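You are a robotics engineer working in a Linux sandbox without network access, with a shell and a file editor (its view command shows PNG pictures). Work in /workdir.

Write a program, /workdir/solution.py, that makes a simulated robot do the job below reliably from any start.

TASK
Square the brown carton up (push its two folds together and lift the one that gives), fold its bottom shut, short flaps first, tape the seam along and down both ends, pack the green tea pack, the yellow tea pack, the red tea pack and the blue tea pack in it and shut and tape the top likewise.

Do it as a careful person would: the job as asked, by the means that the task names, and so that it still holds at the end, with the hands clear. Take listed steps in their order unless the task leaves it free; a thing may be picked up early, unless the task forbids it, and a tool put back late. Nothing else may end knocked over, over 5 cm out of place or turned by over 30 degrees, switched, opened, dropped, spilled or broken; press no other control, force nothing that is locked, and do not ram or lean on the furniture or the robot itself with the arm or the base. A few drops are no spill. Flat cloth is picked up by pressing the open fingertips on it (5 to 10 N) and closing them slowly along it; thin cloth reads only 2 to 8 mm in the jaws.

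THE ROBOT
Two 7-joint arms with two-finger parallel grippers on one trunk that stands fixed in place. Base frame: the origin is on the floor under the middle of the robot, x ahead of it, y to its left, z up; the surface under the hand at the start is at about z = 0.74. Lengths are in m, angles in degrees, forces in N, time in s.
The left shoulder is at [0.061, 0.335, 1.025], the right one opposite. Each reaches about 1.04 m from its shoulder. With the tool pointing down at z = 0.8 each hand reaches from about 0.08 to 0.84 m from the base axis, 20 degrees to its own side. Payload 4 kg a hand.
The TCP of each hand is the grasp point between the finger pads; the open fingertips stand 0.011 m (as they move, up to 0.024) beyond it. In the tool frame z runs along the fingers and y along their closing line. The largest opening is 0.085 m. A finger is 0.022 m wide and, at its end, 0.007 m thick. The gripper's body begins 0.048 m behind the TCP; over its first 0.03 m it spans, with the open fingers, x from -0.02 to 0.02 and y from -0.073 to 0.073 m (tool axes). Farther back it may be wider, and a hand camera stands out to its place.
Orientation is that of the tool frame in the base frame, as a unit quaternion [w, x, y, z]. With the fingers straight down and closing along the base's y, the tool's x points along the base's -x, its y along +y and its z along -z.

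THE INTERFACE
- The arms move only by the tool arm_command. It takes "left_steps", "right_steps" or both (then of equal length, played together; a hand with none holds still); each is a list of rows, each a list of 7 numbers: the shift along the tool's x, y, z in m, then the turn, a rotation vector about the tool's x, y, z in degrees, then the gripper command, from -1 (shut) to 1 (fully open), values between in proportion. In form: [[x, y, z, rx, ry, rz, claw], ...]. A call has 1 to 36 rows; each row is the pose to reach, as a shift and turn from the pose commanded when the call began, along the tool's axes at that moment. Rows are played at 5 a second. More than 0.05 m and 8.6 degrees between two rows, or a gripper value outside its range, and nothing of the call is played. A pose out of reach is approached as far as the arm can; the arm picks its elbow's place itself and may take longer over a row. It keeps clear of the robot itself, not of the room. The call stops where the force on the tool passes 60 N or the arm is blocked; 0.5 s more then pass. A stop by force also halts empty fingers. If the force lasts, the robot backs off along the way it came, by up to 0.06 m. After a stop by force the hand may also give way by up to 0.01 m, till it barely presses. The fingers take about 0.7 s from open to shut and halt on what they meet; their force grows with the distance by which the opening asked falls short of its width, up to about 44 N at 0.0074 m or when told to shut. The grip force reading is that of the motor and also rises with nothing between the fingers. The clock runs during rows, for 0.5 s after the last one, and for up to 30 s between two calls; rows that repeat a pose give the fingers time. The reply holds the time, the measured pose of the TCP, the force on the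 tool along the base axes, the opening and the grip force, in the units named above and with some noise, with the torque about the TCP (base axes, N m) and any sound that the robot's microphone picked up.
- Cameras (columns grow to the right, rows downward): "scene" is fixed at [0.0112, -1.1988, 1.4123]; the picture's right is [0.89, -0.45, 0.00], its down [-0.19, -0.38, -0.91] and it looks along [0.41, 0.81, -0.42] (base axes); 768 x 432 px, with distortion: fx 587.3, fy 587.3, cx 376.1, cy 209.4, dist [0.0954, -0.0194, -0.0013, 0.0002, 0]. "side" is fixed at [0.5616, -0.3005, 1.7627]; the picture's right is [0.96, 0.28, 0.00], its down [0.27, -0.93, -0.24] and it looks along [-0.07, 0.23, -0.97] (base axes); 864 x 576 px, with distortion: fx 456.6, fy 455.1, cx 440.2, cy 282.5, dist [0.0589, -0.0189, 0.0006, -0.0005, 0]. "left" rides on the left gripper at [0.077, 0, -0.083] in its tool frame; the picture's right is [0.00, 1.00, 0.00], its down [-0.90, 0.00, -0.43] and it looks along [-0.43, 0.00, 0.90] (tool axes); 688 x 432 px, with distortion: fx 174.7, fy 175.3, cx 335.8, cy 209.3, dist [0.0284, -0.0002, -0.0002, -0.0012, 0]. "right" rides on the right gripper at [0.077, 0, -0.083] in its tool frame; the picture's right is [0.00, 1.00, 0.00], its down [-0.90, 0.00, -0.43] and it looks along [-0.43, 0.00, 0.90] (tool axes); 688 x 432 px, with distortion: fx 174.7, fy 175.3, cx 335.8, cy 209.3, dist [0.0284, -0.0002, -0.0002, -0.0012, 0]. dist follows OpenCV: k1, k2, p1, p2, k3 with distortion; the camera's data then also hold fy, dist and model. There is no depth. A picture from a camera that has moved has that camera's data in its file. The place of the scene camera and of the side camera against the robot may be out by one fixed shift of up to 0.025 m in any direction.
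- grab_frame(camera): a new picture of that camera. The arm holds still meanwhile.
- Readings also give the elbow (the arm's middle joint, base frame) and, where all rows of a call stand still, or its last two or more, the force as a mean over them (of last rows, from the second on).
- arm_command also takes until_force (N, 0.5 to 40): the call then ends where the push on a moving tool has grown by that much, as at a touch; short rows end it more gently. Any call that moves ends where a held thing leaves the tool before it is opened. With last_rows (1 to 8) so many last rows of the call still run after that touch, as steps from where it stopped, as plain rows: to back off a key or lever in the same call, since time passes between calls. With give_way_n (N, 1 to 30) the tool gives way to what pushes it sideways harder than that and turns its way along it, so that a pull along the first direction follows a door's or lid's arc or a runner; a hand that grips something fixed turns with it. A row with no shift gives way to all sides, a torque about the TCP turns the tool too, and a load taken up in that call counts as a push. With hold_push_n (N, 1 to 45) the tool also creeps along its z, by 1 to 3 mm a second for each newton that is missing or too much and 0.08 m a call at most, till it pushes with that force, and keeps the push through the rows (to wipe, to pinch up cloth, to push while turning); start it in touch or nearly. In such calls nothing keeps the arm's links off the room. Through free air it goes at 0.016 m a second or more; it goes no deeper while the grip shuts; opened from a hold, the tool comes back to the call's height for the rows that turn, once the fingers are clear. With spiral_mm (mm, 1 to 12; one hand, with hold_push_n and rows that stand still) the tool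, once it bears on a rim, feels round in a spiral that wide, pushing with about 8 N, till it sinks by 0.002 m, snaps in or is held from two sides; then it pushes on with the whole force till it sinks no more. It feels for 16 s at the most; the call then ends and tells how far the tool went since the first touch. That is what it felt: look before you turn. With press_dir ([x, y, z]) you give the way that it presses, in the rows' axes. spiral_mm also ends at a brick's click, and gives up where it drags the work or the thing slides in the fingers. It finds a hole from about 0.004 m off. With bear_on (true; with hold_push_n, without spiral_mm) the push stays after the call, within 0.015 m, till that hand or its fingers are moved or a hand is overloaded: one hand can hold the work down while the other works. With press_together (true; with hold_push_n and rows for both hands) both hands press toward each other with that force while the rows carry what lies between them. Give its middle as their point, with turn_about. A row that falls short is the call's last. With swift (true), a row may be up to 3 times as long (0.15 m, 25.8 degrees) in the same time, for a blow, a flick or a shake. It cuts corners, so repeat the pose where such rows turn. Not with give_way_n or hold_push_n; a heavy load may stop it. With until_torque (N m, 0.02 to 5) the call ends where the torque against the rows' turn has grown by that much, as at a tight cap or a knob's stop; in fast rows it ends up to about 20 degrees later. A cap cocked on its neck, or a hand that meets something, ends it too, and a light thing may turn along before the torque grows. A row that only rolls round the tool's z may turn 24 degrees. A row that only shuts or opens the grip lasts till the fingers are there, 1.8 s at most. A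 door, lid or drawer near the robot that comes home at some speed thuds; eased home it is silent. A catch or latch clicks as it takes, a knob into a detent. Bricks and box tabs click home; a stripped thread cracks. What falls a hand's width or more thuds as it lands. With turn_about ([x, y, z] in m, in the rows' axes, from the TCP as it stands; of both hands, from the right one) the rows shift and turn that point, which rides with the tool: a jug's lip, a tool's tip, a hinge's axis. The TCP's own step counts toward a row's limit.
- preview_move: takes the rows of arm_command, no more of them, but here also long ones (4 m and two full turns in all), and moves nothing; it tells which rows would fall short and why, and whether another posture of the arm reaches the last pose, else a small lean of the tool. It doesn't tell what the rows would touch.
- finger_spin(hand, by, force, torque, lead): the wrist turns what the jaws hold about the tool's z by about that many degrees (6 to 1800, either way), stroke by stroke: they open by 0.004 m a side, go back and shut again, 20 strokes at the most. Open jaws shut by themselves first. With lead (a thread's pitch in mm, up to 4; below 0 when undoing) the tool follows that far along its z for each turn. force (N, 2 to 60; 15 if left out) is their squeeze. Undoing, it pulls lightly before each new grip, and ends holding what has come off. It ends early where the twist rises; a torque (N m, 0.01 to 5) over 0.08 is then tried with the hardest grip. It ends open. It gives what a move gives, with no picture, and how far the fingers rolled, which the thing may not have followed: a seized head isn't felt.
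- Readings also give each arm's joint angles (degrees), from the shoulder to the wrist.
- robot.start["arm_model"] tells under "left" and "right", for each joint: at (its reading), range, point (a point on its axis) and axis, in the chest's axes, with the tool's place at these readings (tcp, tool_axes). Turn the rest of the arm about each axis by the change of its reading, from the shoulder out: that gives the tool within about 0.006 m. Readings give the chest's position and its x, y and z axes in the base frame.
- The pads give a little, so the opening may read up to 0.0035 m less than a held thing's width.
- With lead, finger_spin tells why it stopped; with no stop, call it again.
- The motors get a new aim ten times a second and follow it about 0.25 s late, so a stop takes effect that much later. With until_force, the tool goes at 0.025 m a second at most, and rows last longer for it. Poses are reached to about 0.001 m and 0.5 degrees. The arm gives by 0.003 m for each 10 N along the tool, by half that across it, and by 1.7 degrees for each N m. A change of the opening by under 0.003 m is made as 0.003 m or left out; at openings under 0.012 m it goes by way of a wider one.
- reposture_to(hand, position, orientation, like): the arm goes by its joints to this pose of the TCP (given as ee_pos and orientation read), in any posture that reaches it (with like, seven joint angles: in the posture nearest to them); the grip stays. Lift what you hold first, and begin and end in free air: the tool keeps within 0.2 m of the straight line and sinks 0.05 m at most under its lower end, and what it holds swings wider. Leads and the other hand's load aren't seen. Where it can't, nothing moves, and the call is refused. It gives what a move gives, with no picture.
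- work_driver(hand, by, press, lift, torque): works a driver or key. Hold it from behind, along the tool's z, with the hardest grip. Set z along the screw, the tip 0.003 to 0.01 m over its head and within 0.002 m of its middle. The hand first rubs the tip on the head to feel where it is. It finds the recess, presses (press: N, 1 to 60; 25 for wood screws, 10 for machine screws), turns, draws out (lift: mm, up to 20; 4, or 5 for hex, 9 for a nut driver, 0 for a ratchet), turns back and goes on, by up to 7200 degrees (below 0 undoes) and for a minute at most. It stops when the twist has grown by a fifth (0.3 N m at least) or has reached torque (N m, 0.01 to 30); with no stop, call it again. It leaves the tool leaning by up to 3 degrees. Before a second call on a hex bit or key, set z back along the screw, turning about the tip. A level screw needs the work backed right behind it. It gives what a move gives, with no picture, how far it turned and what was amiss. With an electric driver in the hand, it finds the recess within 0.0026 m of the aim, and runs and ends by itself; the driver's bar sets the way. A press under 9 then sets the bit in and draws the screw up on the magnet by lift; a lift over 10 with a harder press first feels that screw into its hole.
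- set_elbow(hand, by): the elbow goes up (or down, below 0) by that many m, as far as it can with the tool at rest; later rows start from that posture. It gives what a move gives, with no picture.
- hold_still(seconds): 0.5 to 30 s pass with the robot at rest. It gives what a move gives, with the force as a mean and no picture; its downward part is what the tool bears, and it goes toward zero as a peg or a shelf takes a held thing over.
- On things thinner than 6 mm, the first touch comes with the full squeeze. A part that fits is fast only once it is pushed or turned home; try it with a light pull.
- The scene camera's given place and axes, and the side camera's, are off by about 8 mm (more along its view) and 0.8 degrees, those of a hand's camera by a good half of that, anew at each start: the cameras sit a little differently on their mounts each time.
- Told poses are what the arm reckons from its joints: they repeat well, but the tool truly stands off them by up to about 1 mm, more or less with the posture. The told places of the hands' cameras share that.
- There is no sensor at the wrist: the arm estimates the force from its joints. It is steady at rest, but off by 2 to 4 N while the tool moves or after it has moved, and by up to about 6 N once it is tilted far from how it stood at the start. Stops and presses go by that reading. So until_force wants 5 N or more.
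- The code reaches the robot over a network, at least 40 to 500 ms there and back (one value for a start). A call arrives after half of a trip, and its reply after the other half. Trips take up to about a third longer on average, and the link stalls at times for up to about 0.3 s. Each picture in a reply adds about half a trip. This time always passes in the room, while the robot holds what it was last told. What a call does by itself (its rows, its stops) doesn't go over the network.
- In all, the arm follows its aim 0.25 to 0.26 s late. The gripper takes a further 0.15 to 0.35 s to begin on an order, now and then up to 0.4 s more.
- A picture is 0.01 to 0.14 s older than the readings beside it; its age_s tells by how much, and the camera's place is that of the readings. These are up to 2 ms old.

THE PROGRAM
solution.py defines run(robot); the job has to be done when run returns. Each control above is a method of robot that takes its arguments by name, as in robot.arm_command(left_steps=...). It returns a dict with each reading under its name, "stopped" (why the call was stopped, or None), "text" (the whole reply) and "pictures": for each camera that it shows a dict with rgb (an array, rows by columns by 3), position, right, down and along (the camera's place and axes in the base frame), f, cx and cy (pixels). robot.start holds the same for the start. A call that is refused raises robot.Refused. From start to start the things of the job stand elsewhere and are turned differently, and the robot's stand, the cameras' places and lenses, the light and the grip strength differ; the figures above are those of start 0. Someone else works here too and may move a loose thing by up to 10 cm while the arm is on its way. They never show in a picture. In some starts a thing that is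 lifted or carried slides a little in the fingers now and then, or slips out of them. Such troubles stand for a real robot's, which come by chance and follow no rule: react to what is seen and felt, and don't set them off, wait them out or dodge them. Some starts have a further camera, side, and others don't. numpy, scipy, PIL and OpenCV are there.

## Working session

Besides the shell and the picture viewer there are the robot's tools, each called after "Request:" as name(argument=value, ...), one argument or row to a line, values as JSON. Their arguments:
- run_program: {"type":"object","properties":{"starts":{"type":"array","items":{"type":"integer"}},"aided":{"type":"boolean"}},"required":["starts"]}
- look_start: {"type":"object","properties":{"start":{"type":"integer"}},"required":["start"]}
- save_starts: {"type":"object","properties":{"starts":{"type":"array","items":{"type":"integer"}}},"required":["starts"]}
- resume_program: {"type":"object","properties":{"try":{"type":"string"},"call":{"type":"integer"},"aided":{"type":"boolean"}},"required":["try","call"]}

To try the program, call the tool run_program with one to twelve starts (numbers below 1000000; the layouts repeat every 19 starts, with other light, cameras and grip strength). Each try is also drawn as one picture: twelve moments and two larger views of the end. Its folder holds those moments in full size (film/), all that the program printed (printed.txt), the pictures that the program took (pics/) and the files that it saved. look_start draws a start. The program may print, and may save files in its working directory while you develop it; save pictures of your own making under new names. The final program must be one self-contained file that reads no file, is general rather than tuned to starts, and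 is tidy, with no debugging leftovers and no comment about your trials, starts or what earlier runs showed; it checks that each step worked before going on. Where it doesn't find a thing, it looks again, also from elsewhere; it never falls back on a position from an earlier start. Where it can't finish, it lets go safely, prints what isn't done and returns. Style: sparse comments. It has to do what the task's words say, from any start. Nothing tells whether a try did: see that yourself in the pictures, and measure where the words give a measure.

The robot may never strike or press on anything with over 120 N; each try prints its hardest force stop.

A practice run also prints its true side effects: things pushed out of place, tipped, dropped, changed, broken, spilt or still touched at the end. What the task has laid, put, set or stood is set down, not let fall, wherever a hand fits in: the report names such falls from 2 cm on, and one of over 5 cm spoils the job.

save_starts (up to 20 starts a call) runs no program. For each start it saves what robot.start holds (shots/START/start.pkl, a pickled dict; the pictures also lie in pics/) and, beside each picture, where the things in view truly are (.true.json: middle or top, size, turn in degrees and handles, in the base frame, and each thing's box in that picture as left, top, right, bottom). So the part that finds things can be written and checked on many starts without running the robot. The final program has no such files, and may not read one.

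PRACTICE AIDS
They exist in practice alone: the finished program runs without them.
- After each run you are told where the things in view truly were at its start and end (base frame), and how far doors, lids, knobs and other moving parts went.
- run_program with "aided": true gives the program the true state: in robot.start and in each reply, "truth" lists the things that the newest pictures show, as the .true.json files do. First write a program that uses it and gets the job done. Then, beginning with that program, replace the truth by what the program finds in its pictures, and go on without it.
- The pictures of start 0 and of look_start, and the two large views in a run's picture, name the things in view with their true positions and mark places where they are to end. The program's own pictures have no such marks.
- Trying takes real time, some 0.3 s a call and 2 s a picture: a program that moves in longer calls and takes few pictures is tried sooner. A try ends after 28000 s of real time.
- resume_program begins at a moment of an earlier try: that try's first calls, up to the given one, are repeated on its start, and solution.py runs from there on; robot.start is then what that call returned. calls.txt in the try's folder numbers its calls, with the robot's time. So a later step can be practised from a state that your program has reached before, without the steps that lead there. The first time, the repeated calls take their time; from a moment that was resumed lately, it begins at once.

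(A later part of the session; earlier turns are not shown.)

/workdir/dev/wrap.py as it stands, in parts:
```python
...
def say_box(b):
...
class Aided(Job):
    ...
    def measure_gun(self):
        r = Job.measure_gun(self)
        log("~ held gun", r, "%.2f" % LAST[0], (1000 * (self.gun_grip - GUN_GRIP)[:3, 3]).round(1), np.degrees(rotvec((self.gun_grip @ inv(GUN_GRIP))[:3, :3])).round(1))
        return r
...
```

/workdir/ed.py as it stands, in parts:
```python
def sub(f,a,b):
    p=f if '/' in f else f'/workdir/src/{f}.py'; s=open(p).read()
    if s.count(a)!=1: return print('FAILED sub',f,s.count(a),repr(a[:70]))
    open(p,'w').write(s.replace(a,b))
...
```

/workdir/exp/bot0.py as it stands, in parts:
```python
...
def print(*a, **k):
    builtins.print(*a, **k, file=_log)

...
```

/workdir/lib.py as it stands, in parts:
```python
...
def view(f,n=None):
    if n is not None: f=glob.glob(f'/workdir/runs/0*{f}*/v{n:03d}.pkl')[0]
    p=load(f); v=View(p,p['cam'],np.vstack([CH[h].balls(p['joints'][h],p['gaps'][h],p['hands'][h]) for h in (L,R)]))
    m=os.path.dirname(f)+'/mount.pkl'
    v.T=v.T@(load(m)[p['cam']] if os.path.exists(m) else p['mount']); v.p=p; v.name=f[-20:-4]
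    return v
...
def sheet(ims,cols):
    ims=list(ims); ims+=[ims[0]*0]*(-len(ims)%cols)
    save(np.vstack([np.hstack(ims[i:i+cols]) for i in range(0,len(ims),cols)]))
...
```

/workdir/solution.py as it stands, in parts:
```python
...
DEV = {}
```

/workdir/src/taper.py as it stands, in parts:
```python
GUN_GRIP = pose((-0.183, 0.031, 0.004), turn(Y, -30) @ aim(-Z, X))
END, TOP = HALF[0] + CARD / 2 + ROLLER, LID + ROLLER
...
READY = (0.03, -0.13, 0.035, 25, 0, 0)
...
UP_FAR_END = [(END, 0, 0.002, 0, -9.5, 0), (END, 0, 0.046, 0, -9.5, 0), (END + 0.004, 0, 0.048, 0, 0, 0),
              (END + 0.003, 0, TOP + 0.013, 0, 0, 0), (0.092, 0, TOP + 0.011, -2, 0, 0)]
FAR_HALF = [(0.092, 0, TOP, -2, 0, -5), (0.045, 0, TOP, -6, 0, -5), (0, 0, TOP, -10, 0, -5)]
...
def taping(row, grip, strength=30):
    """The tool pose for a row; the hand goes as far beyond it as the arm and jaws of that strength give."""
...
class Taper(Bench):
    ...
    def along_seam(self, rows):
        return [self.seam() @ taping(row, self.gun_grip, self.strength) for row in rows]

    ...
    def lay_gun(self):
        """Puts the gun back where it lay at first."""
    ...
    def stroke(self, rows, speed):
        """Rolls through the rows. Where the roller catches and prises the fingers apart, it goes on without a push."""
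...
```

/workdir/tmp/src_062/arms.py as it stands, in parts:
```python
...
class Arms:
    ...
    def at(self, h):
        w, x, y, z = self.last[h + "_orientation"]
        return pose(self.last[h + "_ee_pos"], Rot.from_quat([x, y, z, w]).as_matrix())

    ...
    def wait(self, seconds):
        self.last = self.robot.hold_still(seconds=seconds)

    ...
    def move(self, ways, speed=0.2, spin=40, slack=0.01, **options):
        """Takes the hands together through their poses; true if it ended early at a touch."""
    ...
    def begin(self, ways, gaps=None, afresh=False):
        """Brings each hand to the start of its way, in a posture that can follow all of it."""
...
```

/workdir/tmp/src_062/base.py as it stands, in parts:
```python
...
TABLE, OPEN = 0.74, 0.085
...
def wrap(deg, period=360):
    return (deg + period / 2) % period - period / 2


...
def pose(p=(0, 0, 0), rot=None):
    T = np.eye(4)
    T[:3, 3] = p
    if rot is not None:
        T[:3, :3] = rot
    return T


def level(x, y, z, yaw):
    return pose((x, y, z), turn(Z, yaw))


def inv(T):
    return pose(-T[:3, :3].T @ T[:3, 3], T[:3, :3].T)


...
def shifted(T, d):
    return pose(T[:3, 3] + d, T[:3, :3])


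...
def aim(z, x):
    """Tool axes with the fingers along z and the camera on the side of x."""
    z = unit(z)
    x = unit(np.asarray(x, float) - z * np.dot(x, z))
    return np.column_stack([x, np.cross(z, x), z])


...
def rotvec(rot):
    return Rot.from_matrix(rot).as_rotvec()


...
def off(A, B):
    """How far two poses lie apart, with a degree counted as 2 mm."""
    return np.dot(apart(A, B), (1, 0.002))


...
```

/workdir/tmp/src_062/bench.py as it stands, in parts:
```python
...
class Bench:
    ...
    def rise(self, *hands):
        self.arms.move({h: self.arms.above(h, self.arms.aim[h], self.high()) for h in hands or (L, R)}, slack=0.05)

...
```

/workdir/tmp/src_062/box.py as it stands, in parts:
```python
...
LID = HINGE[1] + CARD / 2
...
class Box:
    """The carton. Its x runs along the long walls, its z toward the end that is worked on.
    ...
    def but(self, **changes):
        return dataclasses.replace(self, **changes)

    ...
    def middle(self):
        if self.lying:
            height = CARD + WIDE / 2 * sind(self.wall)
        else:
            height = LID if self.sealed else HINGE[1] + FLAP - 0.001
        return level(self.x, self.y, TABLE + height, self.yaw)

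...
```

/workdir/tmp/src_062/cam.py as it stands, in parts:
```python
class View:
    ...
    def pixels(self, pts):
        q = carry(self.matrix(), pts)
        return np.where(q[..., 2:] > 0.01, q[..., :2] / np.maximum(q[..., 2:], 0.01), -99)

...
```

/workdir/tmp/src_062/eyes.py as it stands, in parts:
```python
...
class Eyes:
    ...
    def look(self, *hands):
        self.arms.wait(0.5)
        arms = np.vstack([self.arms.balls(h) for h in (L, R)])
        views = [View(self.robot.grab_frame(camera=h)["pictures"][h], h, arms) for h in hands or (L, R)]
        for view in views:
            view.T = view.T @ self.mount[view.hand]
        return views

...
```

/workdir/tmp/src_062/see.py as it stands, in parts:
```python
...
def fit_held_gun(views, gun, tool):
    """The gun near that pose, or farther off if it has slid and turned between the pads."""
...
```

```bash
cd /workdir && cat dev/probe.py; cat dev/wrap.py; cat src/box.py; ls runs/062_start46/film | head -30
```

```text
def probe(job):
    arms = job.arms
    arms.aim = {h: arms.at(h) for h in (L, R)}
    arms.opening = {L: 0.075, R: 0}
    job.box = job.box.but(x=0.461, y=-0.201, yaw=-162.6)
    S = job.box.middle() @ level(0, 0, 0, 180)
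    wall = HALF[0] + CARD / 2 + ROLLER
    for lean in (-2, -12, -22):
        for f in (6, 10, 14):
            log("--", lean, f)
            arms.move({R: [S @ taping(wall + 0.005, 0, lean), S @ taping(wall, 0, lean, (-f, 0)), S @ taping(wall, 0.025, lean, (-f, 0))]}, 0.04)
            if "rip" in arms.heard: break
        job.eyes.look(R)
        if "rip" in arms.heard: break


# ---------------- development wrapper ----------------
import pickle, base64, builtins, traceback, time, sys
_log = open('log.txt', 'w', buffering=1)
def log(*a, **k):
    builtins.print(*a, **k, file=_log)
np.set_printoptions(precision=4, suppress=True, linewidth=170)

def true_box(truth, guess):
    t = {x["name"]: x for x in truth}
    walls = [x["now"] if "back" not in k else 180 - x["now"] for k, x in t.items() if k.endswith("wall")]
    if not walls:
        return None
    th = walls[0]
    u, n = vec(cosd(th), sind(th), 0), vec(sind(th), -cosd(th), 0)
    mid = {"front": -0.07 * u - Y * CARD / 2, "back": 0.07 * u + Y * CARD / 2, "left": -0.1 * X - n * CARD / 2, "right": 0.1 * X + n * CARD / 2}
    A, B, ang = [], [], {}
    for k, x in t.items():
        w = k.split()
        if k == "brown carton":
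            A.append(mid["front"]); B.append(x["centre"])
        elif k.endswith("wall"):
            A.append(mid[w[2]]); B.append(x["centre"])
        elif k.endswith("flap"):
            A.append(mid[w[2]] + Z * HINGE[w[2] not in (L, R)] * (-1 if w[3] == "top" else 1)); B.append(x["pivot"]); ang[w[2], w[3]] = x["now"]
    A, B = np.array(A), np.array(B)
    if len(A) < 4:
        return None
    rot = Rot.align_vectors(B - B.mean(0), A - A.mean(0))[0].as_matrix()
    T = pose(B.mean(0) - rot @ A.mean(0), rot)
    names = [(s, "top") for s in ("left", "right", "back", "front")] if guess.sealed else [(s, "bottom") for s in ("left", "right", "front", "back")]
    b = guess.but(x=T[0, 3], y=T[1, 3], yaw=guess.yaw + wrap(bearing(T[:3, 0]) - guess.yaw), wall=180 - th if guess.sealed else th, flaps=tuple(ang.get(k, f) for k, f in zip(names, guess.flaps)))
    b.off = apart(b.frame(), T @ pose(rot=turn(X, 180 * guess.sealed)))
    b.other = [v for k, v in ang.items() if k not in names]
    return b

def say_box(b):
    if b is None:
        return "-"
    s = "%.3f %.3f y%.1f w%.1f f[%s]" % (b.x, b.y, b.yaw, b.wall, " ".join("%.0f" % f for f in b.flaps))
    if hasattr(b, "off"):
        if b.off[0] > 0.002 or b.off[1] > 1.5:
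            s += " off %.0fmm %.0fd" % (1000 * b.off[0], b.off[1])
        if any(abs(v - 90 * b.sealed) > 4 for v in b.other):
            s += " other %s" % np.round(b.other)
    return s

class Spy:
    def __init__(self, robot, calls):
        self.robot, self.calls, self.start, self.Refused = robot, calls, dict(robot.start), robot.Refused
        self.truth, self.job, self.known, self.dropped = [], None, set(), set()
    def __getattr__(self, name):
        def call(**k):
            job = self.job
            if DEV.get("drop") and "right_steps" in k and [sys._getframe(i).f_code.co_name for i in (2, 3)] == ["begin", "stow"] and job.holds(R) and len(job.stowed) not in self.dropped:
                self.dropped.add(len(job.stowed))
                rows = k["right_steps"][:31]
                first = int(np.random.default_rng(self.calls + DEV["drop"]).uniform(DEV.get("from", 0.45), 1) * len(rows)) - 1
                k["right_steps"] = rows[:first] + [r[:6] + [1.0] for r in rows[first:] + rows[-1:] * 2] + rows[-1:] * 3
                log("~ BUMP drop at", first, "of", len(rows))
            if DEV.get("gundrop") and "right_steps" in k and sys._getframe(2).f_code.co_name == "tape" and job.arms.gap(R) > 0.015 and job.arms.opening[R] == 0 and job.arms.at(R)[2, 3] < 0.79:
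                rows = k["right_steps"][:26]
                first = int(DEV["gundrop"].pop(0) * len(rows)) - 1
                k["right_steps"] = rows[:first] + [rows[first][:6] + [0.6]] * 7 + [rows[first]] * 3 + rows[first:]
                log("~ BUMP gun drop at", first, "of", len(rows))
            try:
                r = getattr(self.robot, name)(**k)
            except self.Refused as e:
                log("REFUSED", name, str(e)[:200], np.round(k.get("like", 0)), [np.degrees(self.job.arms.joints(h)).round() for h in (L, R)])
                raise
            self.calls += 1
            if self.calls > DEV.get("stop", 9999):
                raise SystemError("stop")
            arms = self.job.arms
            f, where = sys._getframe(1), ""
            while f and not where:
                if f.f_locals.get("self") is self.job and f.f_code.co_name not in ("hover", "rise", "move", "stroke"):
                    where = "%s:%d" % (f.f_code.co_name, f.f_lineno - f.f_code.co_firstlineno)
                f = f.f_back
            if name == "grab_frame":
                self.truth = self.truth + (r.get("truth") or [])
                p = dict(r["pictures"][k["camera"]], truth=r.get("truth"), cam=k["camera"], step=self.step,
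                         joints={h: arms.joints(h) for h in (L, R)}, hands={h: arms.at(h) for h in (L, R)}, gaps={h: arms.gap(h) for h in (L, R)},
                         guess=self.job.box and dataclasses.asdict(self.job.box), gun=self.job.gun, mount=self.job.eyes.mount.get(k["camera"]))
                pickle.dump(p, open("v%03d.pkl" % self.calls, "wb"))
                return r
            self.truth = []
            if name == "hold_still" and k["seconds"] < 1 and "heard" not in r["text"]:
                return r
            s = "%d [%.0f] %s" % (self.calls, r["clock"], where + ("" if name == "arm_command" else " " + name))
            for h in (L, R):
                if h + "_steps" in k or k.get("hand") == h or name == "hold_still":
                    e = ""
                    if h + "_steps" in k:
                        e = 1000 * (np.array(r[h + "_ee_pos"]) - carry(arms.aim[h], k[h + "_steps"][-1][:3]))
                        e = "e%d,%d,%d " % tuple(e.round()) if np.abs(e).max() > 1.5 else ""
                    s += " %s:%sF%d,%d,%d g%.1f" % (h[0].upper(), e, *np.round(r[h + "_wrist_force"]), 1000 * r[h + "_finger_gap"])
                    s += " s%d" % r[h + "_grasp_force"] if sys._getframe(2).f_code.co_name == "grip" else ""
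                    m = arms.chain[h].margin(np.radians(r[h + "_joint angles"]))
                    s += " m%d" % m if m < 6 else ""
                    s += " %s->%s" % (np.degrees(arms.joints(h)).astype(int), np.array(r[h + "_joint angles"]).astype(int)) if name == "reposture_to" else ""
            if r.get("truth") and self.job.box:
                s += " | " + say_box(true_box(r["truth"], self.job.box))
            for l in r["text"].split("\n"):
                if not l.startswith(("left_", "right_", "chest", "clock", "stops so")) and "allow a turn" not in l and l.strip():
                    s += " >" + l[:260]
            log(s)
            now = {(t["name"][-4:].strip(), *np.round(t["centre"], 3).tolist(), round(t["yaw"])) for t in r.get("truth") or [] if t["name"].endswith(("pack", "gun", "leaflet")) and abs(t["centre"][2] - 0.787) > 0.002}
            for n in now:
                meant = {"pack": ("stow", "clear_way", "probe"), "gun": ("tape", "probe", "right_gun")}.get(n[0], ()) + ("survey",)
                known = [k for k in self.known if k[0] == n[0]]
                if self.step.split()[1] not in meant and known and not any(math.dist(n[1:4], k[1:4]) < 0.004 for k in known):
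                    log("~ BUMP", n)
            self.known |= now
            return r
        return call

def true_gun(truth):
    for t in truth:
        if t["name"].endswith("tape gun"):
            return level(*t["centre"][:2], 0.769, t["yaw"]) @ pose((0.141, -0.05, 0))

def true_packs(truth):
    return list({tuple(t["centre"]): t for t in truth if t["name"].endswith("tea pack")}.values())

def pack_err(T):
    t = min(true_packs(SPY[0].truth), key=lambda q: math.dist(q["centre"], T[:3, 3]), default=None)
    return "" if t is None else "err %.1fmm %.1f" % (1000 * math.dist(t["centre"], T[:3, 3]), math.degrees(math.acos(min(1, abs(T[2, 2])))) - abs(wrap(t.get("tilt", 0), 180)))

class Aided(Job):
    def attempt(self, step):
        spy = self.arms.robot
        pickle.dump(freeze(self), open("state%03d.pkl" % spy.calls, "wb"))
        spy.step = "%d %s" % (spy.steps, step.__name__)
        if spy.steps > DEV.get("last", 999) or DEV.get("until") and eval(DEV["until"], dict(job=self, box=self.box, step=step.__name__)):
            raise SystemError("last")
        spy.steps += 1
        log("==", spy.step, "call", spy.calls, "cpu %.0f" % time.process_time())
        def noted():
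            try:
                step()
            except Trouble as t:
                log("!!", step.__name__, t)
                spy.troubles += 1
                if spy.troubles > DEV.get("troubles", 99):
                    raise SystemError("troubles")
                raise
        noted.__name__ = step.__name__
        Job.attempt(self, noted)
        if step == self.survey and self.room:
            log("~ room %.2f end %.2f foot %.2f packs %.3f" % (self.room.front[0, 3], self.room.end[1, 3], self.room.foot[0, 3], self.room.packs), "gun", self.gun is not None and (self.gun @ GUN_MIDDLE)[:2, 3].round(3), self.gun is not None and round(bearing(self.gun[:, 0])),
                *["%s %.2f,%.2f" % (c[0], *p[:2, 3]) for c, p in self.packs.items()])
    def match_box(self, *a, **k):
        r = Job.match_box(self, *a, **k)
        note_box((self.box, LAST[0]))
        return r
    def seek_gun(self):
        Job.seek_gun(self)
        log("~ FOUND gun", (self.gun @ GUN_MIDDLE)[:3, 3].round(3), self.gun[2, :3].round(2), round(bearing(self.gun[:, 0])))
    def measure_gun(self):
        r = Job.measure_gun(self)
        log("~ held gun", r, "%.2f" % LAST[0], (1000 * (self.gun_grip - GUN_GRIP)[:3, 3]).round(1), np.degrees(rotvec((self.gun_grip @ inv(GUN_GRIP))[:3, :3])).round(1))
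        return r
    def measure_pack(self, h, colour):
        grip = self.grip
        views = Job.measure_pack(self, h, colour)
        r = self.grip
        log("~ held pack", colour, "%.2f" % LAST[0], (1000 * (r - grip)[:3, 3]).round(1), np.degrees(rotvec((r @ inv(grip))[:3, :3])).round(1))
        return views
    def find_gun(self):
        Job.find_gun(self)
        t = true_gun(SPY[0].truth)
        log("~ gun %.2f" % LAST[0], "" if t is None else "err %.1fmm %.1f" % tuple(np.multiply(apart(t @ GUN_MIDDLE, self.gun @ GUN_MIDDLE), (1000, 1))))
    def find_pack(self, h, colour):
        T = Job.find_pack(self, h, colour)
        log("~ pack", colour, "%.2f" % LAST[0], pack_err(T))
        return T
    def seek_pack(self, colour):
        Job.seek_pack(self, colour)
        T = self.packs[colour]
        log("~ FOUND", colour, T[:3, 3].round(3), np.abs(T[2, :3]).round(2), "in" * bool(self.inside(T)), pack_err(T))
    def settle(self, colour):
        T = inv(self.box.middle()) @ self.packs[colour]
        log("~ stowed %.2f" % LAST[0], (1000 * T[:3, 3]).round(), (1000 * extent(T)).round(), pack_err(self.packs[colour]).replace("err", "e"))
        Job.settle(self, colour)
    def follow_things(self, views):
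        packs, gun = dict(self.packs), self.gun
        Job.follow_things(self, views)
        for c, p in packs.items():
            if self.packs[c] is not p:
                log("~ MOVED", c, p[:3, 3].round(3), self.packs[c][:3, 3].round(3), pack_err(self.packs[c]))
        if gun is not self.gun:
            log("~ MOVED gun", (gun @ GUN_MIDDLE)[:2, 3], (self.gun @ GUN_MIDDLE)[:2, 3])
    def easiest(self, h, ways, costs=None):
        i = Job.easiest(self, h, ways, costs)
        if costs and len(ways) > 1 and costs[i] > 0.5:
            log("~ easiest", h, i, "of", len(ways), "cost %.1f least %.1f" % (costs[i], min(costs)))
        return i

LAST, SPY = [0], [None]
def _realign(self, hands, plain=Arms.realign):
    before, first = dict(self.aim), {h: self.at(h) for h in hands}
    plain(self, hands)
    for h in hands:
        if before[h] is not self.aim[h]:
            log("~ MOVED aim", h, "%.1fmm %.1f then %.1fmm %.1f" % (*np.multiply(apart(before[h], first[h]), (1000, 1)), *np.multiply(apart(before[h], self.aim[h]), (1000, 1))))
Arms.realign = _realign
def spied(name, after):
    plain = globals()[name]
    def f(*a, **k):
        r = plain(*a, **k)
        after(r, *a)
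        return r
    globals()[name] = f
def note_box(r):
    b, t = r[0], true_box(SPY[0].truth, r[0])
    E = None if t is None else inv(t.middle()) @ b.middle()
    log("~ box %.2f" % r[1], say_box(b), "LS"[b.sealed] if b.lying else "", "" if t is None else "err %.1f %.1f y%.1f w%.1f" % (*1000 * E[:2, 3], bearing(E[:, 0]), b.wall - t.wall))
spied("search", lambda r, *a: LAST.__setitem__(0, r[1]))
spied("fit_held_gun", lambda r, *a: LAST.__setitem__(0, r[1]))
spied("track_pack", lambda r, *a: LAST.__setitem__(0, r[1]))
spied("tape_shown", lambda r, *a: log("~ tape", "".join(".#"[x] for x in r)))
spied("sweep_pack", lambda r, v, c, *a: log("~ sweep", c, "%.2f" % r[1]))
spied("sweep_inside", lambda r, v, c, *a: log("~ inside", c, "%.2f" % r[1]))
spied("or_tilted", lambda r, v, c, *a: log("~ tilted", c, "%.2f" % r[1]))
spied("sweep_gun", lambda r, *a: log("~ sweep gun %.2f" % r[1]))

def plain(v):
    if dataclasses.is_dataclass(v) or isinstance(v, Room):
        return {"class": type(v).__name__, "vars": plain(vars(v))}
    return {k: plain(x) for k, x in v.items()} if isinstance(v, dict) else v
def alive(v):
    if isinstance(v, dict) and v.get("class") == "Pack":
        return resting(v["vars"]["x"], v["vars"]["y"], v["vars"]["yaw"])
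    if isinstance(v, dict) and "class" in v:
        o = object.__new__(globals()[v["class"]]); vars(o).update(alive(v["vars"]))
        return o
    return {k: alive(x) for k, x in v.items()} if isinstance(v, dict) else v
def freeze(job):
    spy = job.arms.robot
    return dict(d=plain({k: v for k, v in vars(job).items() if k not in ("arms", "eyes", "sighting")}), aim=job.arms.aim, opening=job.arms.opening,
                mount=job.eyes.mount, model=spy.start["arm_model"], calls=spy.calls, steps=spy.steps)

@np.errstate(divide="ignore", invalid="ignore")
def run(robot):
    state = pickle.loads(base64.b64decode(DEV["state"])) if DEV.get("state") else None
    spy = SPY[0] = Spy(robot, state["calls"] if state else 0)
    spy.steps, spy.troubles, spy.step = state["steps"] if state else 0, 0, "99 probe"
    if state:
        spy.start["arm_model"] = state["model"]
    job = spy.job = Aided(spy)
    if state:
        vars(job).update(alive(state["d"]))
        job.eyes.mount, job.arms.aim, job.arms.opening = state["mount"], state["aim"], state["opening"]
        if max(off(job.arms.at(h), T) for h, T in state["aim"].items()) > 0.02:
            return log("DIVERGED")
    try:
        if DEV.get("probe"):
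            job.tries = 0
            probe(job)
        else:
            job.work()
            job.let_go()
        log("END", job.undone())
    except SystemError as e:
        log("STOP", e)
    except Exception:
        log("CRASH", traceback.format_exc()[-700:])


LONG, WIDE, CARD = 0.2, 0.14, 0.0035
HALF = (vec(LONG, WIDE) + CARD) / 2
HINGE, FLAP, SLOT = (0.047, 0.0505), 0.072, 0.0055
LID = HINGE[1] + CARD / 2
PACK = (0.07, 0.052, 0.08)
RESTS = [np.eye(3), turn(X, 90), turn(Y, 90)]
TILTS = [turn(X, a) @ rest for rest in (np.eye(3), turn(Z, 90), turn(Y, 90)) for a in range(15, 76, 15)]
COLOURS = ("green", "yellow", "red", "blue")
ROLLER = 0.012
UNFOLDED, FOLDED, SHUT = (0, 0, 0, 0), (86, 86, 36, 42), (90, 90, 90, 90)


@dataclasses.dataclass
class Box:
    """The carton. Its x runs along the long walls, its z toward the end that is worked on.

    `flaps` and `taped` tell of that end; `sealed` tells that the other end is finished.
    """

    x: float
    y: float
    yaw: float
    wall: float = 2
    flaps: tuple = UNFOLDED
    lying: bool = True
    sealed: bool = False
    taped: bool = False

    def but(self, **changes):
        return dataclasses.replace(self, **changes)

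    def sheared(self, wall):
        """With another angle between the walls; one that lies on the table stays in its place."""
        shift = WIDE / 2 * (cosd(wall) - cosd(self.wall)) * self.lying
        return self.but(x=self.x + shift * cosd(self.yaw), y=self.y + shift * sind(self.yaw), wall=wall)

    def near(self, place, far, angle):
        return math.hypot(self.x - place["x"], self.y - place["y"]) < far and abs(wrap(self.yaw - place["yaw"])) < angle

    def middle(self):
        if self.lying:
            height = CARD + WIDE / 2 * sind(self.wall)
        else:
            height = LID if self.sealed else HINGE[1] + FLAP - 0.001
        return level(self.x, self.y, TABLE + height, self.yaw)

    def frame(self):
        return self.middle() @ pose(rot=turn(X, 90 * self.lying))


def extent(T):
    """Half the size of a tea pack along the axes of the frame in which its pose is given."""
    return np.abs(T[:3, :3]) @ PACK / 2


def resting(x, y, yaw, rest=RESTS[0], floor=TABLE):
    return level(x, y, floor + extent(rest)[2], yaw) @ pose(rot=rest)


def flap_frame(i, angle):
    """On the hinge of flap i (-x, +x, -y, +y): z runs up the flap, x out of its outer face."""
    return level(0, 0, 0, (180, 0, -90, 90)[i]) @ pose((HALF[i // 2], 0, HINGE[i // 2]), turn(Y, -angle))
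00_0s.png
01_62s.png
02_93s.png
03_143s.png
04_200s.png
05_284s.png
06_358s.png
07_501s.png
08_695s.png
09_902s.png
10_1001s.png
11_1153s.png
```

```bash
cd /workdir && cat src/arms.py
```

```text
def stepped(way, shift=0.05, angle=12):
    """The poses of a way after its first, with more put between them."""
    out = []
    for A, B in zip(way, way[1:]):
        d, a = apart(A, B)
        n = max(1, math.ceil(d / shift), math.ceil(a / angle))
        out += [blend(A, B, (k + 1) / n) for k in range(n)]
    return out


def raised(T, z):
    return shifted(T, max(0, z - T[2, 3]) * Z)


def worth(margin):
    return min(margin, 12 + 0.1 * margin)


class Arms:
    """Moves the hands along poses that are given in the base frame."""

    def __init__(self, robot):
        self.robot, self.last = robot, robot.start
        chest = pose(self.last["chest position"], np.array(self.last["chest axes"]).T)
        self.chain = {h: Chain(self.last["arm_model"][h], chest) for h in (L, R)}
        self.aim = {h: self.at(h) for h in (L, R)}
        self.opening = {L: OPEN, R: OPEN}

    def at(self, h):
        w, x, y, z = self.last[h + "_orientation"]
        return pose(self.last[h + "_ee_pos"], Rot.from_quat([x, y, z, w]).as_matrix())

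    def squeeze(self, h):
        return self.last[h + "_grasp_force"]

    def gap(self, h):
        return self.last[h + "_finger_gap"]

    def joints(self, h):
        return np.radians(self.last[h + "_joint angles"])

    def balls(self, h):
        return self.chain[h].balls(self.joints(h), self.gap(h), self.at(h))

    def above(self, h, T, z):
        return self.chain[h].eased(raised(T, z))

    def wait(self, seconds):
        self.last = self.robot.hold_still(seconds=seconds)

    def row(self, h, T):
        step = inv(self.aim[h]) @ T
        claw = np.clip(2 * self.opening[h] / OPEN - 1, -1, 1)
        return [float(v) for v in (*step[:3, 3], *np.degrees(rotvec(step[:3, :3])), claw)]

    def move(self, ways, speed=0.2, spin=40, slack=0.01, **options):
        """Takes the hands together through their poses; true if it ended early at a touch."""
        ways = {h: [self.aim[h]] + (w if isinstance(w, list) else [w]) for h, w in ways.items()}
        rows = []
        for i in range(min(len(w) for w in ways.values()) - 1):
            far = np.max([apart(w[i], w[i + 1]) for w in ways.values()], 0)
            n = max(1, math.ceil(5 * max(far[0] / speed, far[1] / spin) - 1e-6))
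            rows += [{h: blend(w[i], w[i + 1], (k + 1) / n) for h, w in ways.items()} for k in range(n)]
        while rows:
            part = rows[:36]
            steps = {h + "_steps": [self.row(h, r[h]) for r in part] for h in part[0]}
            self.last = self.robot.arm_command(**steps, **options)
            why, text = self.last["stopped"] or "", self.last["text"]
            wanted = self.aim | part[-1]
            self.aim = {h: self.at(h) if why or h + " hand out of reach" in text else T for h, T in wanted.items()}
            rest = rows[int(re.search(r"\d+", why + " 1").group()) - 1:] or rows[-1:]
            if "as was asked" in why:
                self.aim |= {h: pose(self.aim[h][:3, 3], T[:3, :3]) for h, T in rest[0].items()}
                return True
            if "left the tool" in why:
                # Also told when a push merely ends, so the grip is checked by the steps themselves.
                ways = {h: [r.get(h, T) for r in rest] for h, T in wanted.items()}
                return self.move(ways, speed, spin, slack, **options)
            if why or max(off(self.aim[h], T) for h, T in part[-1].items()) > slack:
                raise Trouble(why or "a pose was out of reach")
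            rows = rows[36:]
        return False

    def grip(self, gaps):
        self.opening.update(gaps)
        self.move({h: self.aim[h] for h in gaps})

    def realign(self, hands):
        """After a stop under load the aim is known only roughly; a free hand at rest shows it."""
        if any(off(self.aim[h], self.at(h)) > 0.003 for h in hands):
            self.wait(0.5)
            self.aim |= {h: self.at(h) for h in hands if np.linalg.norm(self.last[h + "_wrist_force"]) < 9}

    def posture(self, h, way):
        """A posture that follows the way, not needlessly far from the present one, and its margin."""
        chain, path, now = self.chain[h], way[:1] + stepped(way), self.joints(h)
        best = -1e9, -1e9, now
        for q in chain.postures(way[0], now):
            cost = np.abs(q - now).max() + 5 * (q[5] * now[5] < -0.8)
            if worth(chain.margin(q)) - cost > best[0]:
                margin = chain.follow(path, q)[1]
                best = max(best, (worth(margin) - cost, margin, q), key=lambda b: b[0])
        return best[1:]

    def reposture(self, h, T, q, splits=2):
        """Goes by the joints; where that is refused, by way of a posture half way there."""
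        x, y, z, w = Rot.from_matrix(T[:3, :3]).as_quat()
        try:
            self.last = self.robot.reposture_to(hand=h, position=T[:3, 3].tolist(), orientation=[w, x, y, z],
                                                like=np.degrees(q).tolist())
        except self.robot.Refused:
            if not splits:
                raise Trouble(f"the {h} arm found no way to its next posture") from None
            half = (self.joints(h) + q) / 2
            while self.chain[h].forward(half)[0][2, 3] < TABLE + 0.4 and half[1] > -0.5:
                half[1] -= 0.1
            self.reposture(h, self.chain[h].forward(half)[0], half, splits - 1)
            return self.reposture(h, T, q, splits - 1)
        self.aim[h] = T
        if self.last["stopped"]:
            self.aim = {h: self.at(h) for h in self.aim}
            raise Trouble(self.last["stopped"])

    def lead_in(self, h, way):
        """The best path to the start of the way in the present posture, and the margin over both."""
        paths = [swing(self.aim[h], way[0], extra) for extra in (0, 1, -1)]
        return max(((p, self.chain[h].follow(p + stepped(way), self.joints(h))[1]) for p in paths), key=lambda f: f[1])

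    def begin(self, ways, gaps=None, afresh=False):
        """Brings each hand to the start of its way, in a posture that can follow all of it."""
        def aside(h, T):
            return self.above(h, shifted(T, -0.1 * dict(SIDES)[h] * (len(ways) - 1) * Y), TABLE + 0.35)

        changes = {}
        for h, way in ways.items():
            margin = 0 if afresh else self.lead_in(h, way)[1]
            if margin < 7:
                better, q = self.posture(h, [aside(h, way[0])] + way)
                if better > margin + 2:
                    changes[h] = aside(h, way[0]), q
        if changes:
            self.move({h: aside(h, self.aim[h]) for h in ways}, slack=0.1)
        for h, change in changes.items():
            self.reposture(h, *change)
        paths = {h: self.lead_in(h, way)[0] for h, way in ways.items()}
        n = max(len(p) for p in paths.values())
        self.opening.update(gaps or {})
        try:
            self.move({h: p + p[-1:] * (n - len(p)) for h, p in paths.items()}, 0.249, 42.9)
        except Trouble:
            if afresh or self.last["stopped"]:
                raise
            self.begin(ways, afresh=True)
        self.realign(ways)
```

```bash
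cd /workdir && cat > /tmp/e.py <<'E'
from ed import *
sub('dev/wrap.py','''        if max(off(job.arms.at(h), T)''','''        if DEV.get("at"):
            spy.calls, job.arms.aim = DEV["at"], {h: job.arms.at(h) for h in (L, R)}
        elif max(off(job.arms.at(h), T)''')
E
cat ed.py; PYTHONPATH=. python3 /tmp/e.py
cat > dev/hook.py <<'E'

def probe(job):
    arms, robot = job.arms, job.arms.robot
    arms.opening = {L: 0.075, R: 0}
    job.box = job.box.but(x=0.446, y=-0.200, yaw=-155.0)
    job.strength = 28
    job.measure_gun()
    for x in (0.092, 0.085, 0.075, 0.06):
        arms.move({R: job.along_seam([(x, 0, TOP, -2 - (0.092 - x) * 85, 0, -5)])}, 0.05, 20)
        arms.wait(1)
        for c in ("scene", "left", "right"):
            robot.grab_frame(camera=c)
E
./mk run=62_start46 call=332 at=361 probe=hook
```

```text
def sub(f,a,b):
    p=f if '/' in f else f'/workdir/src/{f}.py'; s=open(p).read()
    if s.count(a)!=1: return print('FAILED sub',f,s.count(a),repr(a[:70]))
    open(p,'w').write(s.replace(a,b))
def span(f,a,z,b):
    p=f if '/' in f else f'/workdir/src/{f}.py'; s=open(p).read()
    try: i=s.index(a); j=s.index(z,i+len(a)) if z else len(s)
    except ValueError:
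        open('/workdir/tmp/failed_span.txt','a').write(b); return print('FAILED span',f,repr(a[:50]),repr(z[:50]))
    open(p,'w').write(s[:i]+b+s[j:])
resume runs/062_start46 call 332
```

Request:
resume_program(
  try="062_start46",
  call=361,
  aided=true,
)

```text
start 46: the program ran to its end; ended at 696 s after 22 calls; force stops 0; side effects: carton back top is still touched; carton front top is still touched; tape gun is still touched; picture: runs/063_start46/film.png
truly, at the start (base frame, m): brown carton middle [0.47, -0.116, 0.742], turned -56.0 degrees; tea pack middle [0.364, 0.209, 0.78], turned -108.0 degrees; brown carton inside top [0.433, -0.141, 0.813], turned -56.0 degrees; tea pack middle [0.483, 0.196, 0.78], turned -98.0 degrees; tea pack middle [0.405, 0.079, 0.78], turned 103.0 degrees; tea pack middle [0.581, 0.118, 0.78], turned 6.0 degrees; brown carton back wall middle [0.549, -0.232, 0.751], turned to 178.0 degrees (shut 90.0, open 0.0); brown carton back bottom flap middle [0.477, -0.28, 0.751], turned to 0.0 degrees (shut 90.0, open 0.0); brown carton right wall middle [0.566, -0.257, 0.744], turned to 2.0 degrees (shut 90.0, open 0.0); brown carton right bottom flap middle [0.498, -0.303, 0.744], turned to -0.0 degrees (shut 90.0, open 0.0); brown carton back top flap middle [0.62, -0.183, 0.751], turned to 0.0 degrees (shut 90.0, open 0.0); brown carton left wall middle [0.453, -0.091, 0.748], turned to 2.0 degrees (shut 90.0, open 0.0); brown carton front bottom flap middle [0.399, -0.165, 0.742], turned to 0.0 degrees (shut 90.0, open 0.0); brown carton left bottom flap middle [0.385, -0.138, 0.748], turned to 0.0 degrees (shut 90.0, open 0.0); brown carton front top flap middle [0.541, -0.068, 0.742], turned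 to 0.0 degrees (shut 90.0, open 0.0); brown carton left top flap middle [0.521, -0.045, 0.748], turned to 0.0 degrees (shut 90.0, open 0.0)
truly, at the end (base frame, m): brown carton middle [0.475, -0.265, 0.792], turned -155.0 degrees; tea pack middle [0.505, -0.206, 0.787], turned -155.0 degrees; brown carton inside top [0.445, -0.2, 0.748], turned -155.0 degrees; tea pack middle [0.413, -0.25, 0.787], turned -155.0 degrees; tea pack middle [0.478, -0.147, 0.787], turned -155.0 degrees; tea pack middle [0.388, -0.192, 0.787], turned -155.0 degrees; brown carton right top flap middle [0.385, -0.228, 0.839], turned to 90.0 degrees (shut 90.0, open 0.0); brown carton front top flap middle [0.46, -0.233, 0.843], turned to 90.3 degrees (shut 90.0, open 0.0); red tape gun middle [0.558, -0.146, 0.995], turned -156.0 degrees; brown carton back top flap middle [0.43, -0.168, 0.843], turned to 90.3 degrees (shut 90.0, open 0.0); brown carton right wall middle [0.353, -0.243, 0.792], turned to 89.9 degrees (shut 90.0, open 0.0); brown carton back wall middle [0.414, -0.135, 0.792], turned to 90.1 degrees (shut 90.0, open 0.0); brown carton left top flap middle [0.505, -0.172, 0.839], turned to 90.0 degrees (shut 90.0, open 0.0); brown carton front bottom flap middle [0.46, -0.233, 0.742], turned to 90.0 degrees (shut 90.0, open 0.0); brown carton back bottom flap middle [0.43, -0.168, 0.742], turned to 90.0 degrees (shut 90.0, open 0.0); brown carton left bottom flap middle [0.505, -0.172, 0.745], turned to 89.7 degrees (shut 90.0, open 0.0)
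truly, parts that move: brown carton back wall turns from 90 (shut) to 0 (open) degrees: 178 at the start, 45 to 178 on the way, 90.1 at the end; brown carton back bottom flap turns from 90 (shut) to 0 (open) degrees: 0 at the start, 0 to 90.3 on the way, 90 at the end; brown carton right wall turns from 90 (shut) to 0 (open) degrees: 2 at the start, 2 to 135 on the way, 89.9 at the end; brown carton right bottom flap turns from 90 (shut) to 0 (open) degrees: -0 at the start, -0 to 90 on the way, 89.7 at the end; brown carton back top flap turns from 90 (shut) to 0 (open) degrees: 0 at the start, -0.7 to 90.3 on the way, 90.3 at the end; brown carton left wall turns from 90 (shut) to 0 (open) degrees: 2 at the start, 2 to 135 on the way, 89.9 at the end; brown carton front bottom flap turns from 90 (shut) to 0 (open) degrees: 0 at the start, -0.2 to 90.3 on the way, 90 at the end; brown carton left bottom flap turns from 90 (shut) to 0 (open) degrees: 0 at the start, 0 to 90 on the way, 89.7 at the end
```

```bash
cd /workdir && cat runs/063_start46/log.txt | cut -c1-200; cat > /tmp/p.py <<'E'
from lib import *
fs=sorted(glob.glob('runs/063_start46/v*.pkl'))
ims=[]
for f in fs:
    v=view(f)
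    if v.p['cam']=='scene':
        c=v.pixels(np.array([[0.53,-0.16,0.87]]))[0].astype(int)
        ims.append(cv2.resize(v.rgb[c[1]-60:c[1]+60,c[0]-80:c[0]+80],(640,480),interpolation=cv2.INTER_CUBIC))
sheet(ims,2)
E
./py /tmp/p.py
```

```text
~ held gun True 0.48 [-1.7  1.9 -1.5] [-0.   0.6  0.6]
364 [685]  R:e-1,1,6 F2,2,10 g22.1 | 0.445 -0.200 y-154.9 w90.1 f[90 86 90 90] >heard: rip
365 [686]  hold_still L:F-2,2,20 g78.7 R:F2,3,10 g22.1 | 0.445 -0.200 y-154.9 w90.1 f[90 86 90 90]
369 [688]  R:e0,1,6 F3,4,10 g22.1 | 0.445 -0.200 y-154.9 w90.1 f[90 90 90 90]
370 [689]  hold_still L:F-1,2,20 g78.7 R:F3,4,10 g22.1 | 0.445 -0.200 y-154.9 w90.1 f[90 90 90 90]
374 [690]  R:e0,1,6 F4,3,10 g22.1 | 0.445 -0.200 y-154.9 w90.1 f[90 90 90 90] >heard: rip
375 [692]  hold_still L:F-2,2,20 g78.7 R:F4,3,10 g22.1 | 0.445 -0.200 y-154.9 w90.1 f[90 90 90 90]
379 [694]  R:e0,1,7 F3,2,8 g22.1 | 0.445 -0.200 y-154.9 w90.1 f[90 90 90 90]
380 [695]  hold_still L:F-1,1,20 g78.7 R:F3,2,9 g22.1 | 0.445 -0.200 y-154.9 w90.1 f[90 90 90 90]
END ['taping its top']Traceback (most recent call last):
  File "/tmp/p.py", line 5, in <module>
    v=view(f)
  File "/workdir/lib.py", line 69, in view
    v.T=v.T@(load(m)[p['cam']] if os.path.exists(m) else p['mount']); v.p=p; v.name=f[-20:-4]
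        ~~~^^~~~~~~~~~~~~~~~~~~~~~~~~~~~~~~~~~~~~~~~~~~~~~~~~~~~~~~~
ValueError: matmul: Input operand 1 does not have enough dimensions (has 0, gufunc core with signature (n?,k),(k,m?)->(n?,m?) requires 1)
```

View /workdir/tmp/a.png

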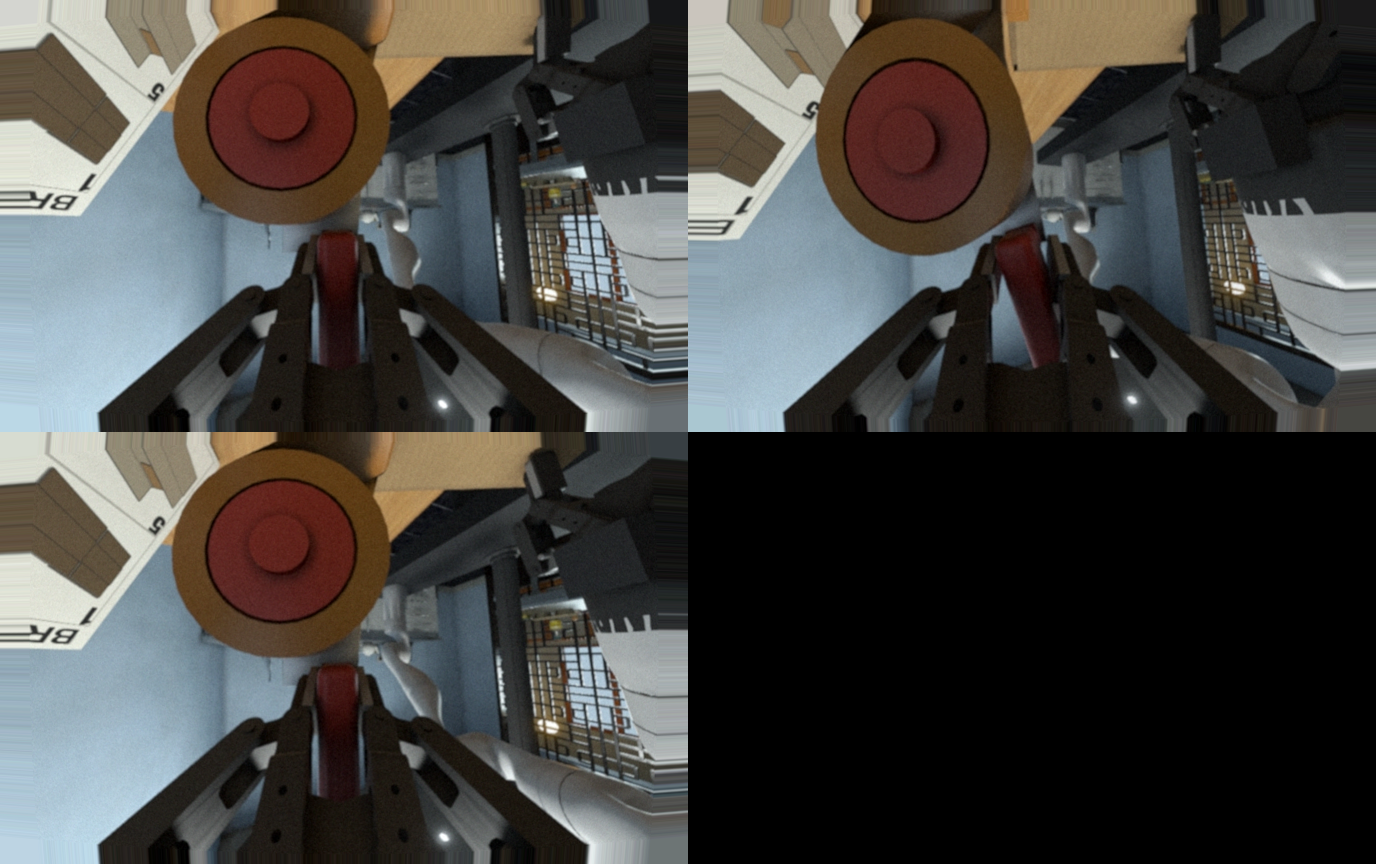

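```bash
cd /workdir && cat > /tmp/p.py <<'E'
from lib import *
import re
def rep(run,n):
    v=view(run,n); p=v.p
    g=Box(**p['guess']); S=g.middle()@level(0,0,0,180)
    tool=p['hands'][R]
    gun,sc=fit_held_gun([v],tool@inv(GUN_GRIP),tool)
    G=inv(S)@gun
    grip=inv(gun)@tool
    want=S@taping(UP_FAR_END[-1],grip,28)
    d=inv(S)@tool; w=inv(S)@want
    t=[x for x in (p['truth'] or []) if 'gun' in x['name']]
    print(run,n,'%.2f'%sc,'roller',(1000*G[:3,3]).round(1),'tool off',(1000*(d-w)[:3,3]).round(1),np.degrees(rotvec(d[:3,:3]@w[:3,:3].T)).round(1), say_box(g))
for n in (361,441,522,604): 
    try: rep('62_start46',n)
    except Exception as e: print(n,e)
rep('63_start46',363)
E
./py /tmp/p.py; ./lg 62_start46 432 447 160;  ./lg 62_start46 513 528 160; sed -n 355,366p runs/062_start46/calls.txt | cut -c1-200
```

```text
62_start46 361 0.48 roller [92.4 -1.  74. ] tool off [ 0.4 -1.6 -1.3] [ 0.2  0.  -0. ] 0.446 -0.200 y-155.0 w90.0 f[86 86 36 42]
62_start46 441 0.48 roller [92.7 -2.3 72.5] tool off [-0.  -1.1 -2.6] [-0.4 -0.2  0. ] 0.447 -0.199 y-155.0 w90.0 f[90 90 90 90]
62_start46 522 0.47 roller [92.9 -1.9 73.4] tool off [ 0.4 -0.8 -1.8] [-0.3 -0.2  0.1] 0.446 -0.199 y-155.1 w90.0 f[90 90 90 90]
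62_start46 604 0.46 roller [92.1 -1.8 73.3] tool off [-0.  -1.2 -1.9] [-0.2 -0.  -0. ] 0.447 -0.199 y-155.0 w90.0 f[90 90 90 90]
63_start46 363 0.48 roller [92.8 -1.7 73.7] tool off [ 0.5 -0.7 -1.4] [-0.3 -0.1  0. ] 0.446 -0.200 y-155.0 w90.0 f[86 86 36 42]
432 tape:23 R:F2,2,-1 g22.1 | 0.446 -0.199 y-154.7
~ held gun True 0.49 [ 1.1  2.1 -0.4] [0.  0.8 0.7]
435 tape:25 R:e4,1,2 F9,8,-1 g23.7 >heard: rip
436 tape:25 R:e3,1,1 F9,3,-5 g24.0 >heard: rip
437 tape:25 R:F1,1,-2 g22.1 
438 tape:25 R:F3,2,-4 g22.1 
439 tape:25 R:F4,0,-2 g22.1 
~ held gun True 0.48 [-0.4  2.1 -1.8] [0.  0.9 0.8]
442 tape:27 R:e2,2,3 F6,4,3 g22.1 >heard: rip
443 tape:27 R:e5,3,7 F12,7,8 g27.5 
444 tape:27 R:e5,4,8 F12,9,13 g34.9 
445 tape:27 R:e2,0,1 F3,3,-2 g30.7 
~ held gun False 0.17 [-0.4  2.1 -1.8] [0.  0.9 0.8]
513 tape:23 R:F2,2,-1 g22.1 | 0.445 -0.200 y-155.0
~ held gun True 0.46 [ 0.3  2.2 -0.5] [-0.   0.1  0.8]
516 tape:25 R:e4,2,2 F10,6,-2 g24.0 >heard: rip
517 tape:25 R:e4,1,1 F9,3,-2 g24.3 >heard: rip
518 tape:25 R:F2,2,-2 g22.1 
519 tape:25 R:F2,2,-3 g22.1 
520 tape:25 R:F3,4,-2 g22.1 
~ held gun True 0.48 [-1.8  2.1 -2.1] [-0.   0.   0.8]
523 tape:27 R:e2,1,2 F6,3,2 g22.1 >heard: rip
524 tape:27 R:e4,3,8 F12,8,8 g27.2 | 0.445 -0.200 y-155.1
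525 tape:27 R:e5,3,8 F10,8,12 g34.9 
526 tape:27 R:e2,1,0 F4,3,-1 g30.7 
~ held gun False 0.19 [-1.8  2.1 -2.1] [-0.   0.   0.8]
355 675.8 s arm_command
356 677.5 s arm_command
357 678.7 s arm_command
358 680.1 s arm_command
359 681.3 s arm_command
360 682.4 s hold_still
361 682.5 s grab_frame
362 683.6 s arm_command
363 685.0 s arm_command
364 686.4 s arm_command
365 687.8 s arm_command
366 688.9 s hold_still
```

```bash
cd /workdir
grep -n "def tape_shown" -A28 src/see.py; cat > dev/hook.py <<'E'

def probe(job):
    arms, robot = job.arms, job.arms.robot
    arms.opening = {L: 0.075, R: 0}
    job.box = job.box.but(x=0.445, y=-0.2005, yaw=-155.0)
    job.strength = 28
    job.measure_gun()
    x = DEV["x"]
    job.stroke([(x, 0, TOP + 0.011, -2, 0, 0), (x, 0, TOP, -2, 0, -5), *FAR_HALF[1:]], 0.05)
    arms.move({L: shifted(arms.aim[L], 0.08 * Z)}, 0.06)
    job.stroke([(0, 0, TOP + 0.02, -10, 0, 0)], 0.05)
    arms.move({R: job.along_seam([(0, -0.13, TOP + 0.03, 10, 0, 0), READY])})
    B = job.box.middle()
    job.rise(L)
    job.lay_gun()
    arms.begin({L: [B @ pose((-0.12, -0.05, LID + 0.07), aim((0, 0.3, -1), -X))]}, {L: OPEN})
    job.eyes.look(L)
E
./mk run=62_start46 call=332 at=361 probe=hook x=0.078
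```

```text
52:def tape_shown(views, box):
53-    """Whether the seam's middle is more orange than the card beside it, all along and down both ends."""
54-    F, solids, end = box.frame(), box_solids(box), HALF[0] + CARD / 2 + 0.001
55-
56-    def warmth(view, x, z, ys):
57-        pts = carry(F, [(x, s * y, z) for y in ys for s in (1, -1)])
58-        shown = view.shows(pts)
59-        for shape, T in solids:
60-            shown &= ~shape.hides(carry(inv(T), view.T[:3, 3]), carry(inv(T), pts))
61-        if shown.mean() < 0.5:
62-            return math.nan
63-        red, _, blue = np.median(view.sample(pts[shown]), 0) + 3.0
64-        return math.log(red / blue)
65-
66-    track = [(x, LID + 0.001) for x in np.linspace(-0.092, 0.092, 10)]
67-    track += [(s * end, z) for s in (1, -1) for z in (0.008, 0.024, 0.04)]
68-    return [any(warmth(view, x, z, np.linspace(0.002, 0.014, 4)) - warmth(view, x, z, np.linspace(0.036, 0.058, 6)) > 0.18
69-                for view in views) for x, z in track]
70-
71-
72-def fit_pack(views, colour, T, reach=0.02, spin=45, others=()):
73-    M, score = search(views, pack_solids(colour, T), pose(T[:3, 3]), (reach, reach, 0, 0, 0, spin), others)
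74-    return M @ T, score
75-
76-
77-def sweep_pack(views, colour, rests, others=()):
78-    return best_of(fit_pack(views, colour, resting(x, y, yaw, rest), 0.03, others=others)
79-                   for rest in rests for x, y, _ in spots(views, colour, 2 * extent(rest)[2], 5) for yaw in (0, 90))
80-
resume runs/062_start46 call 332
```

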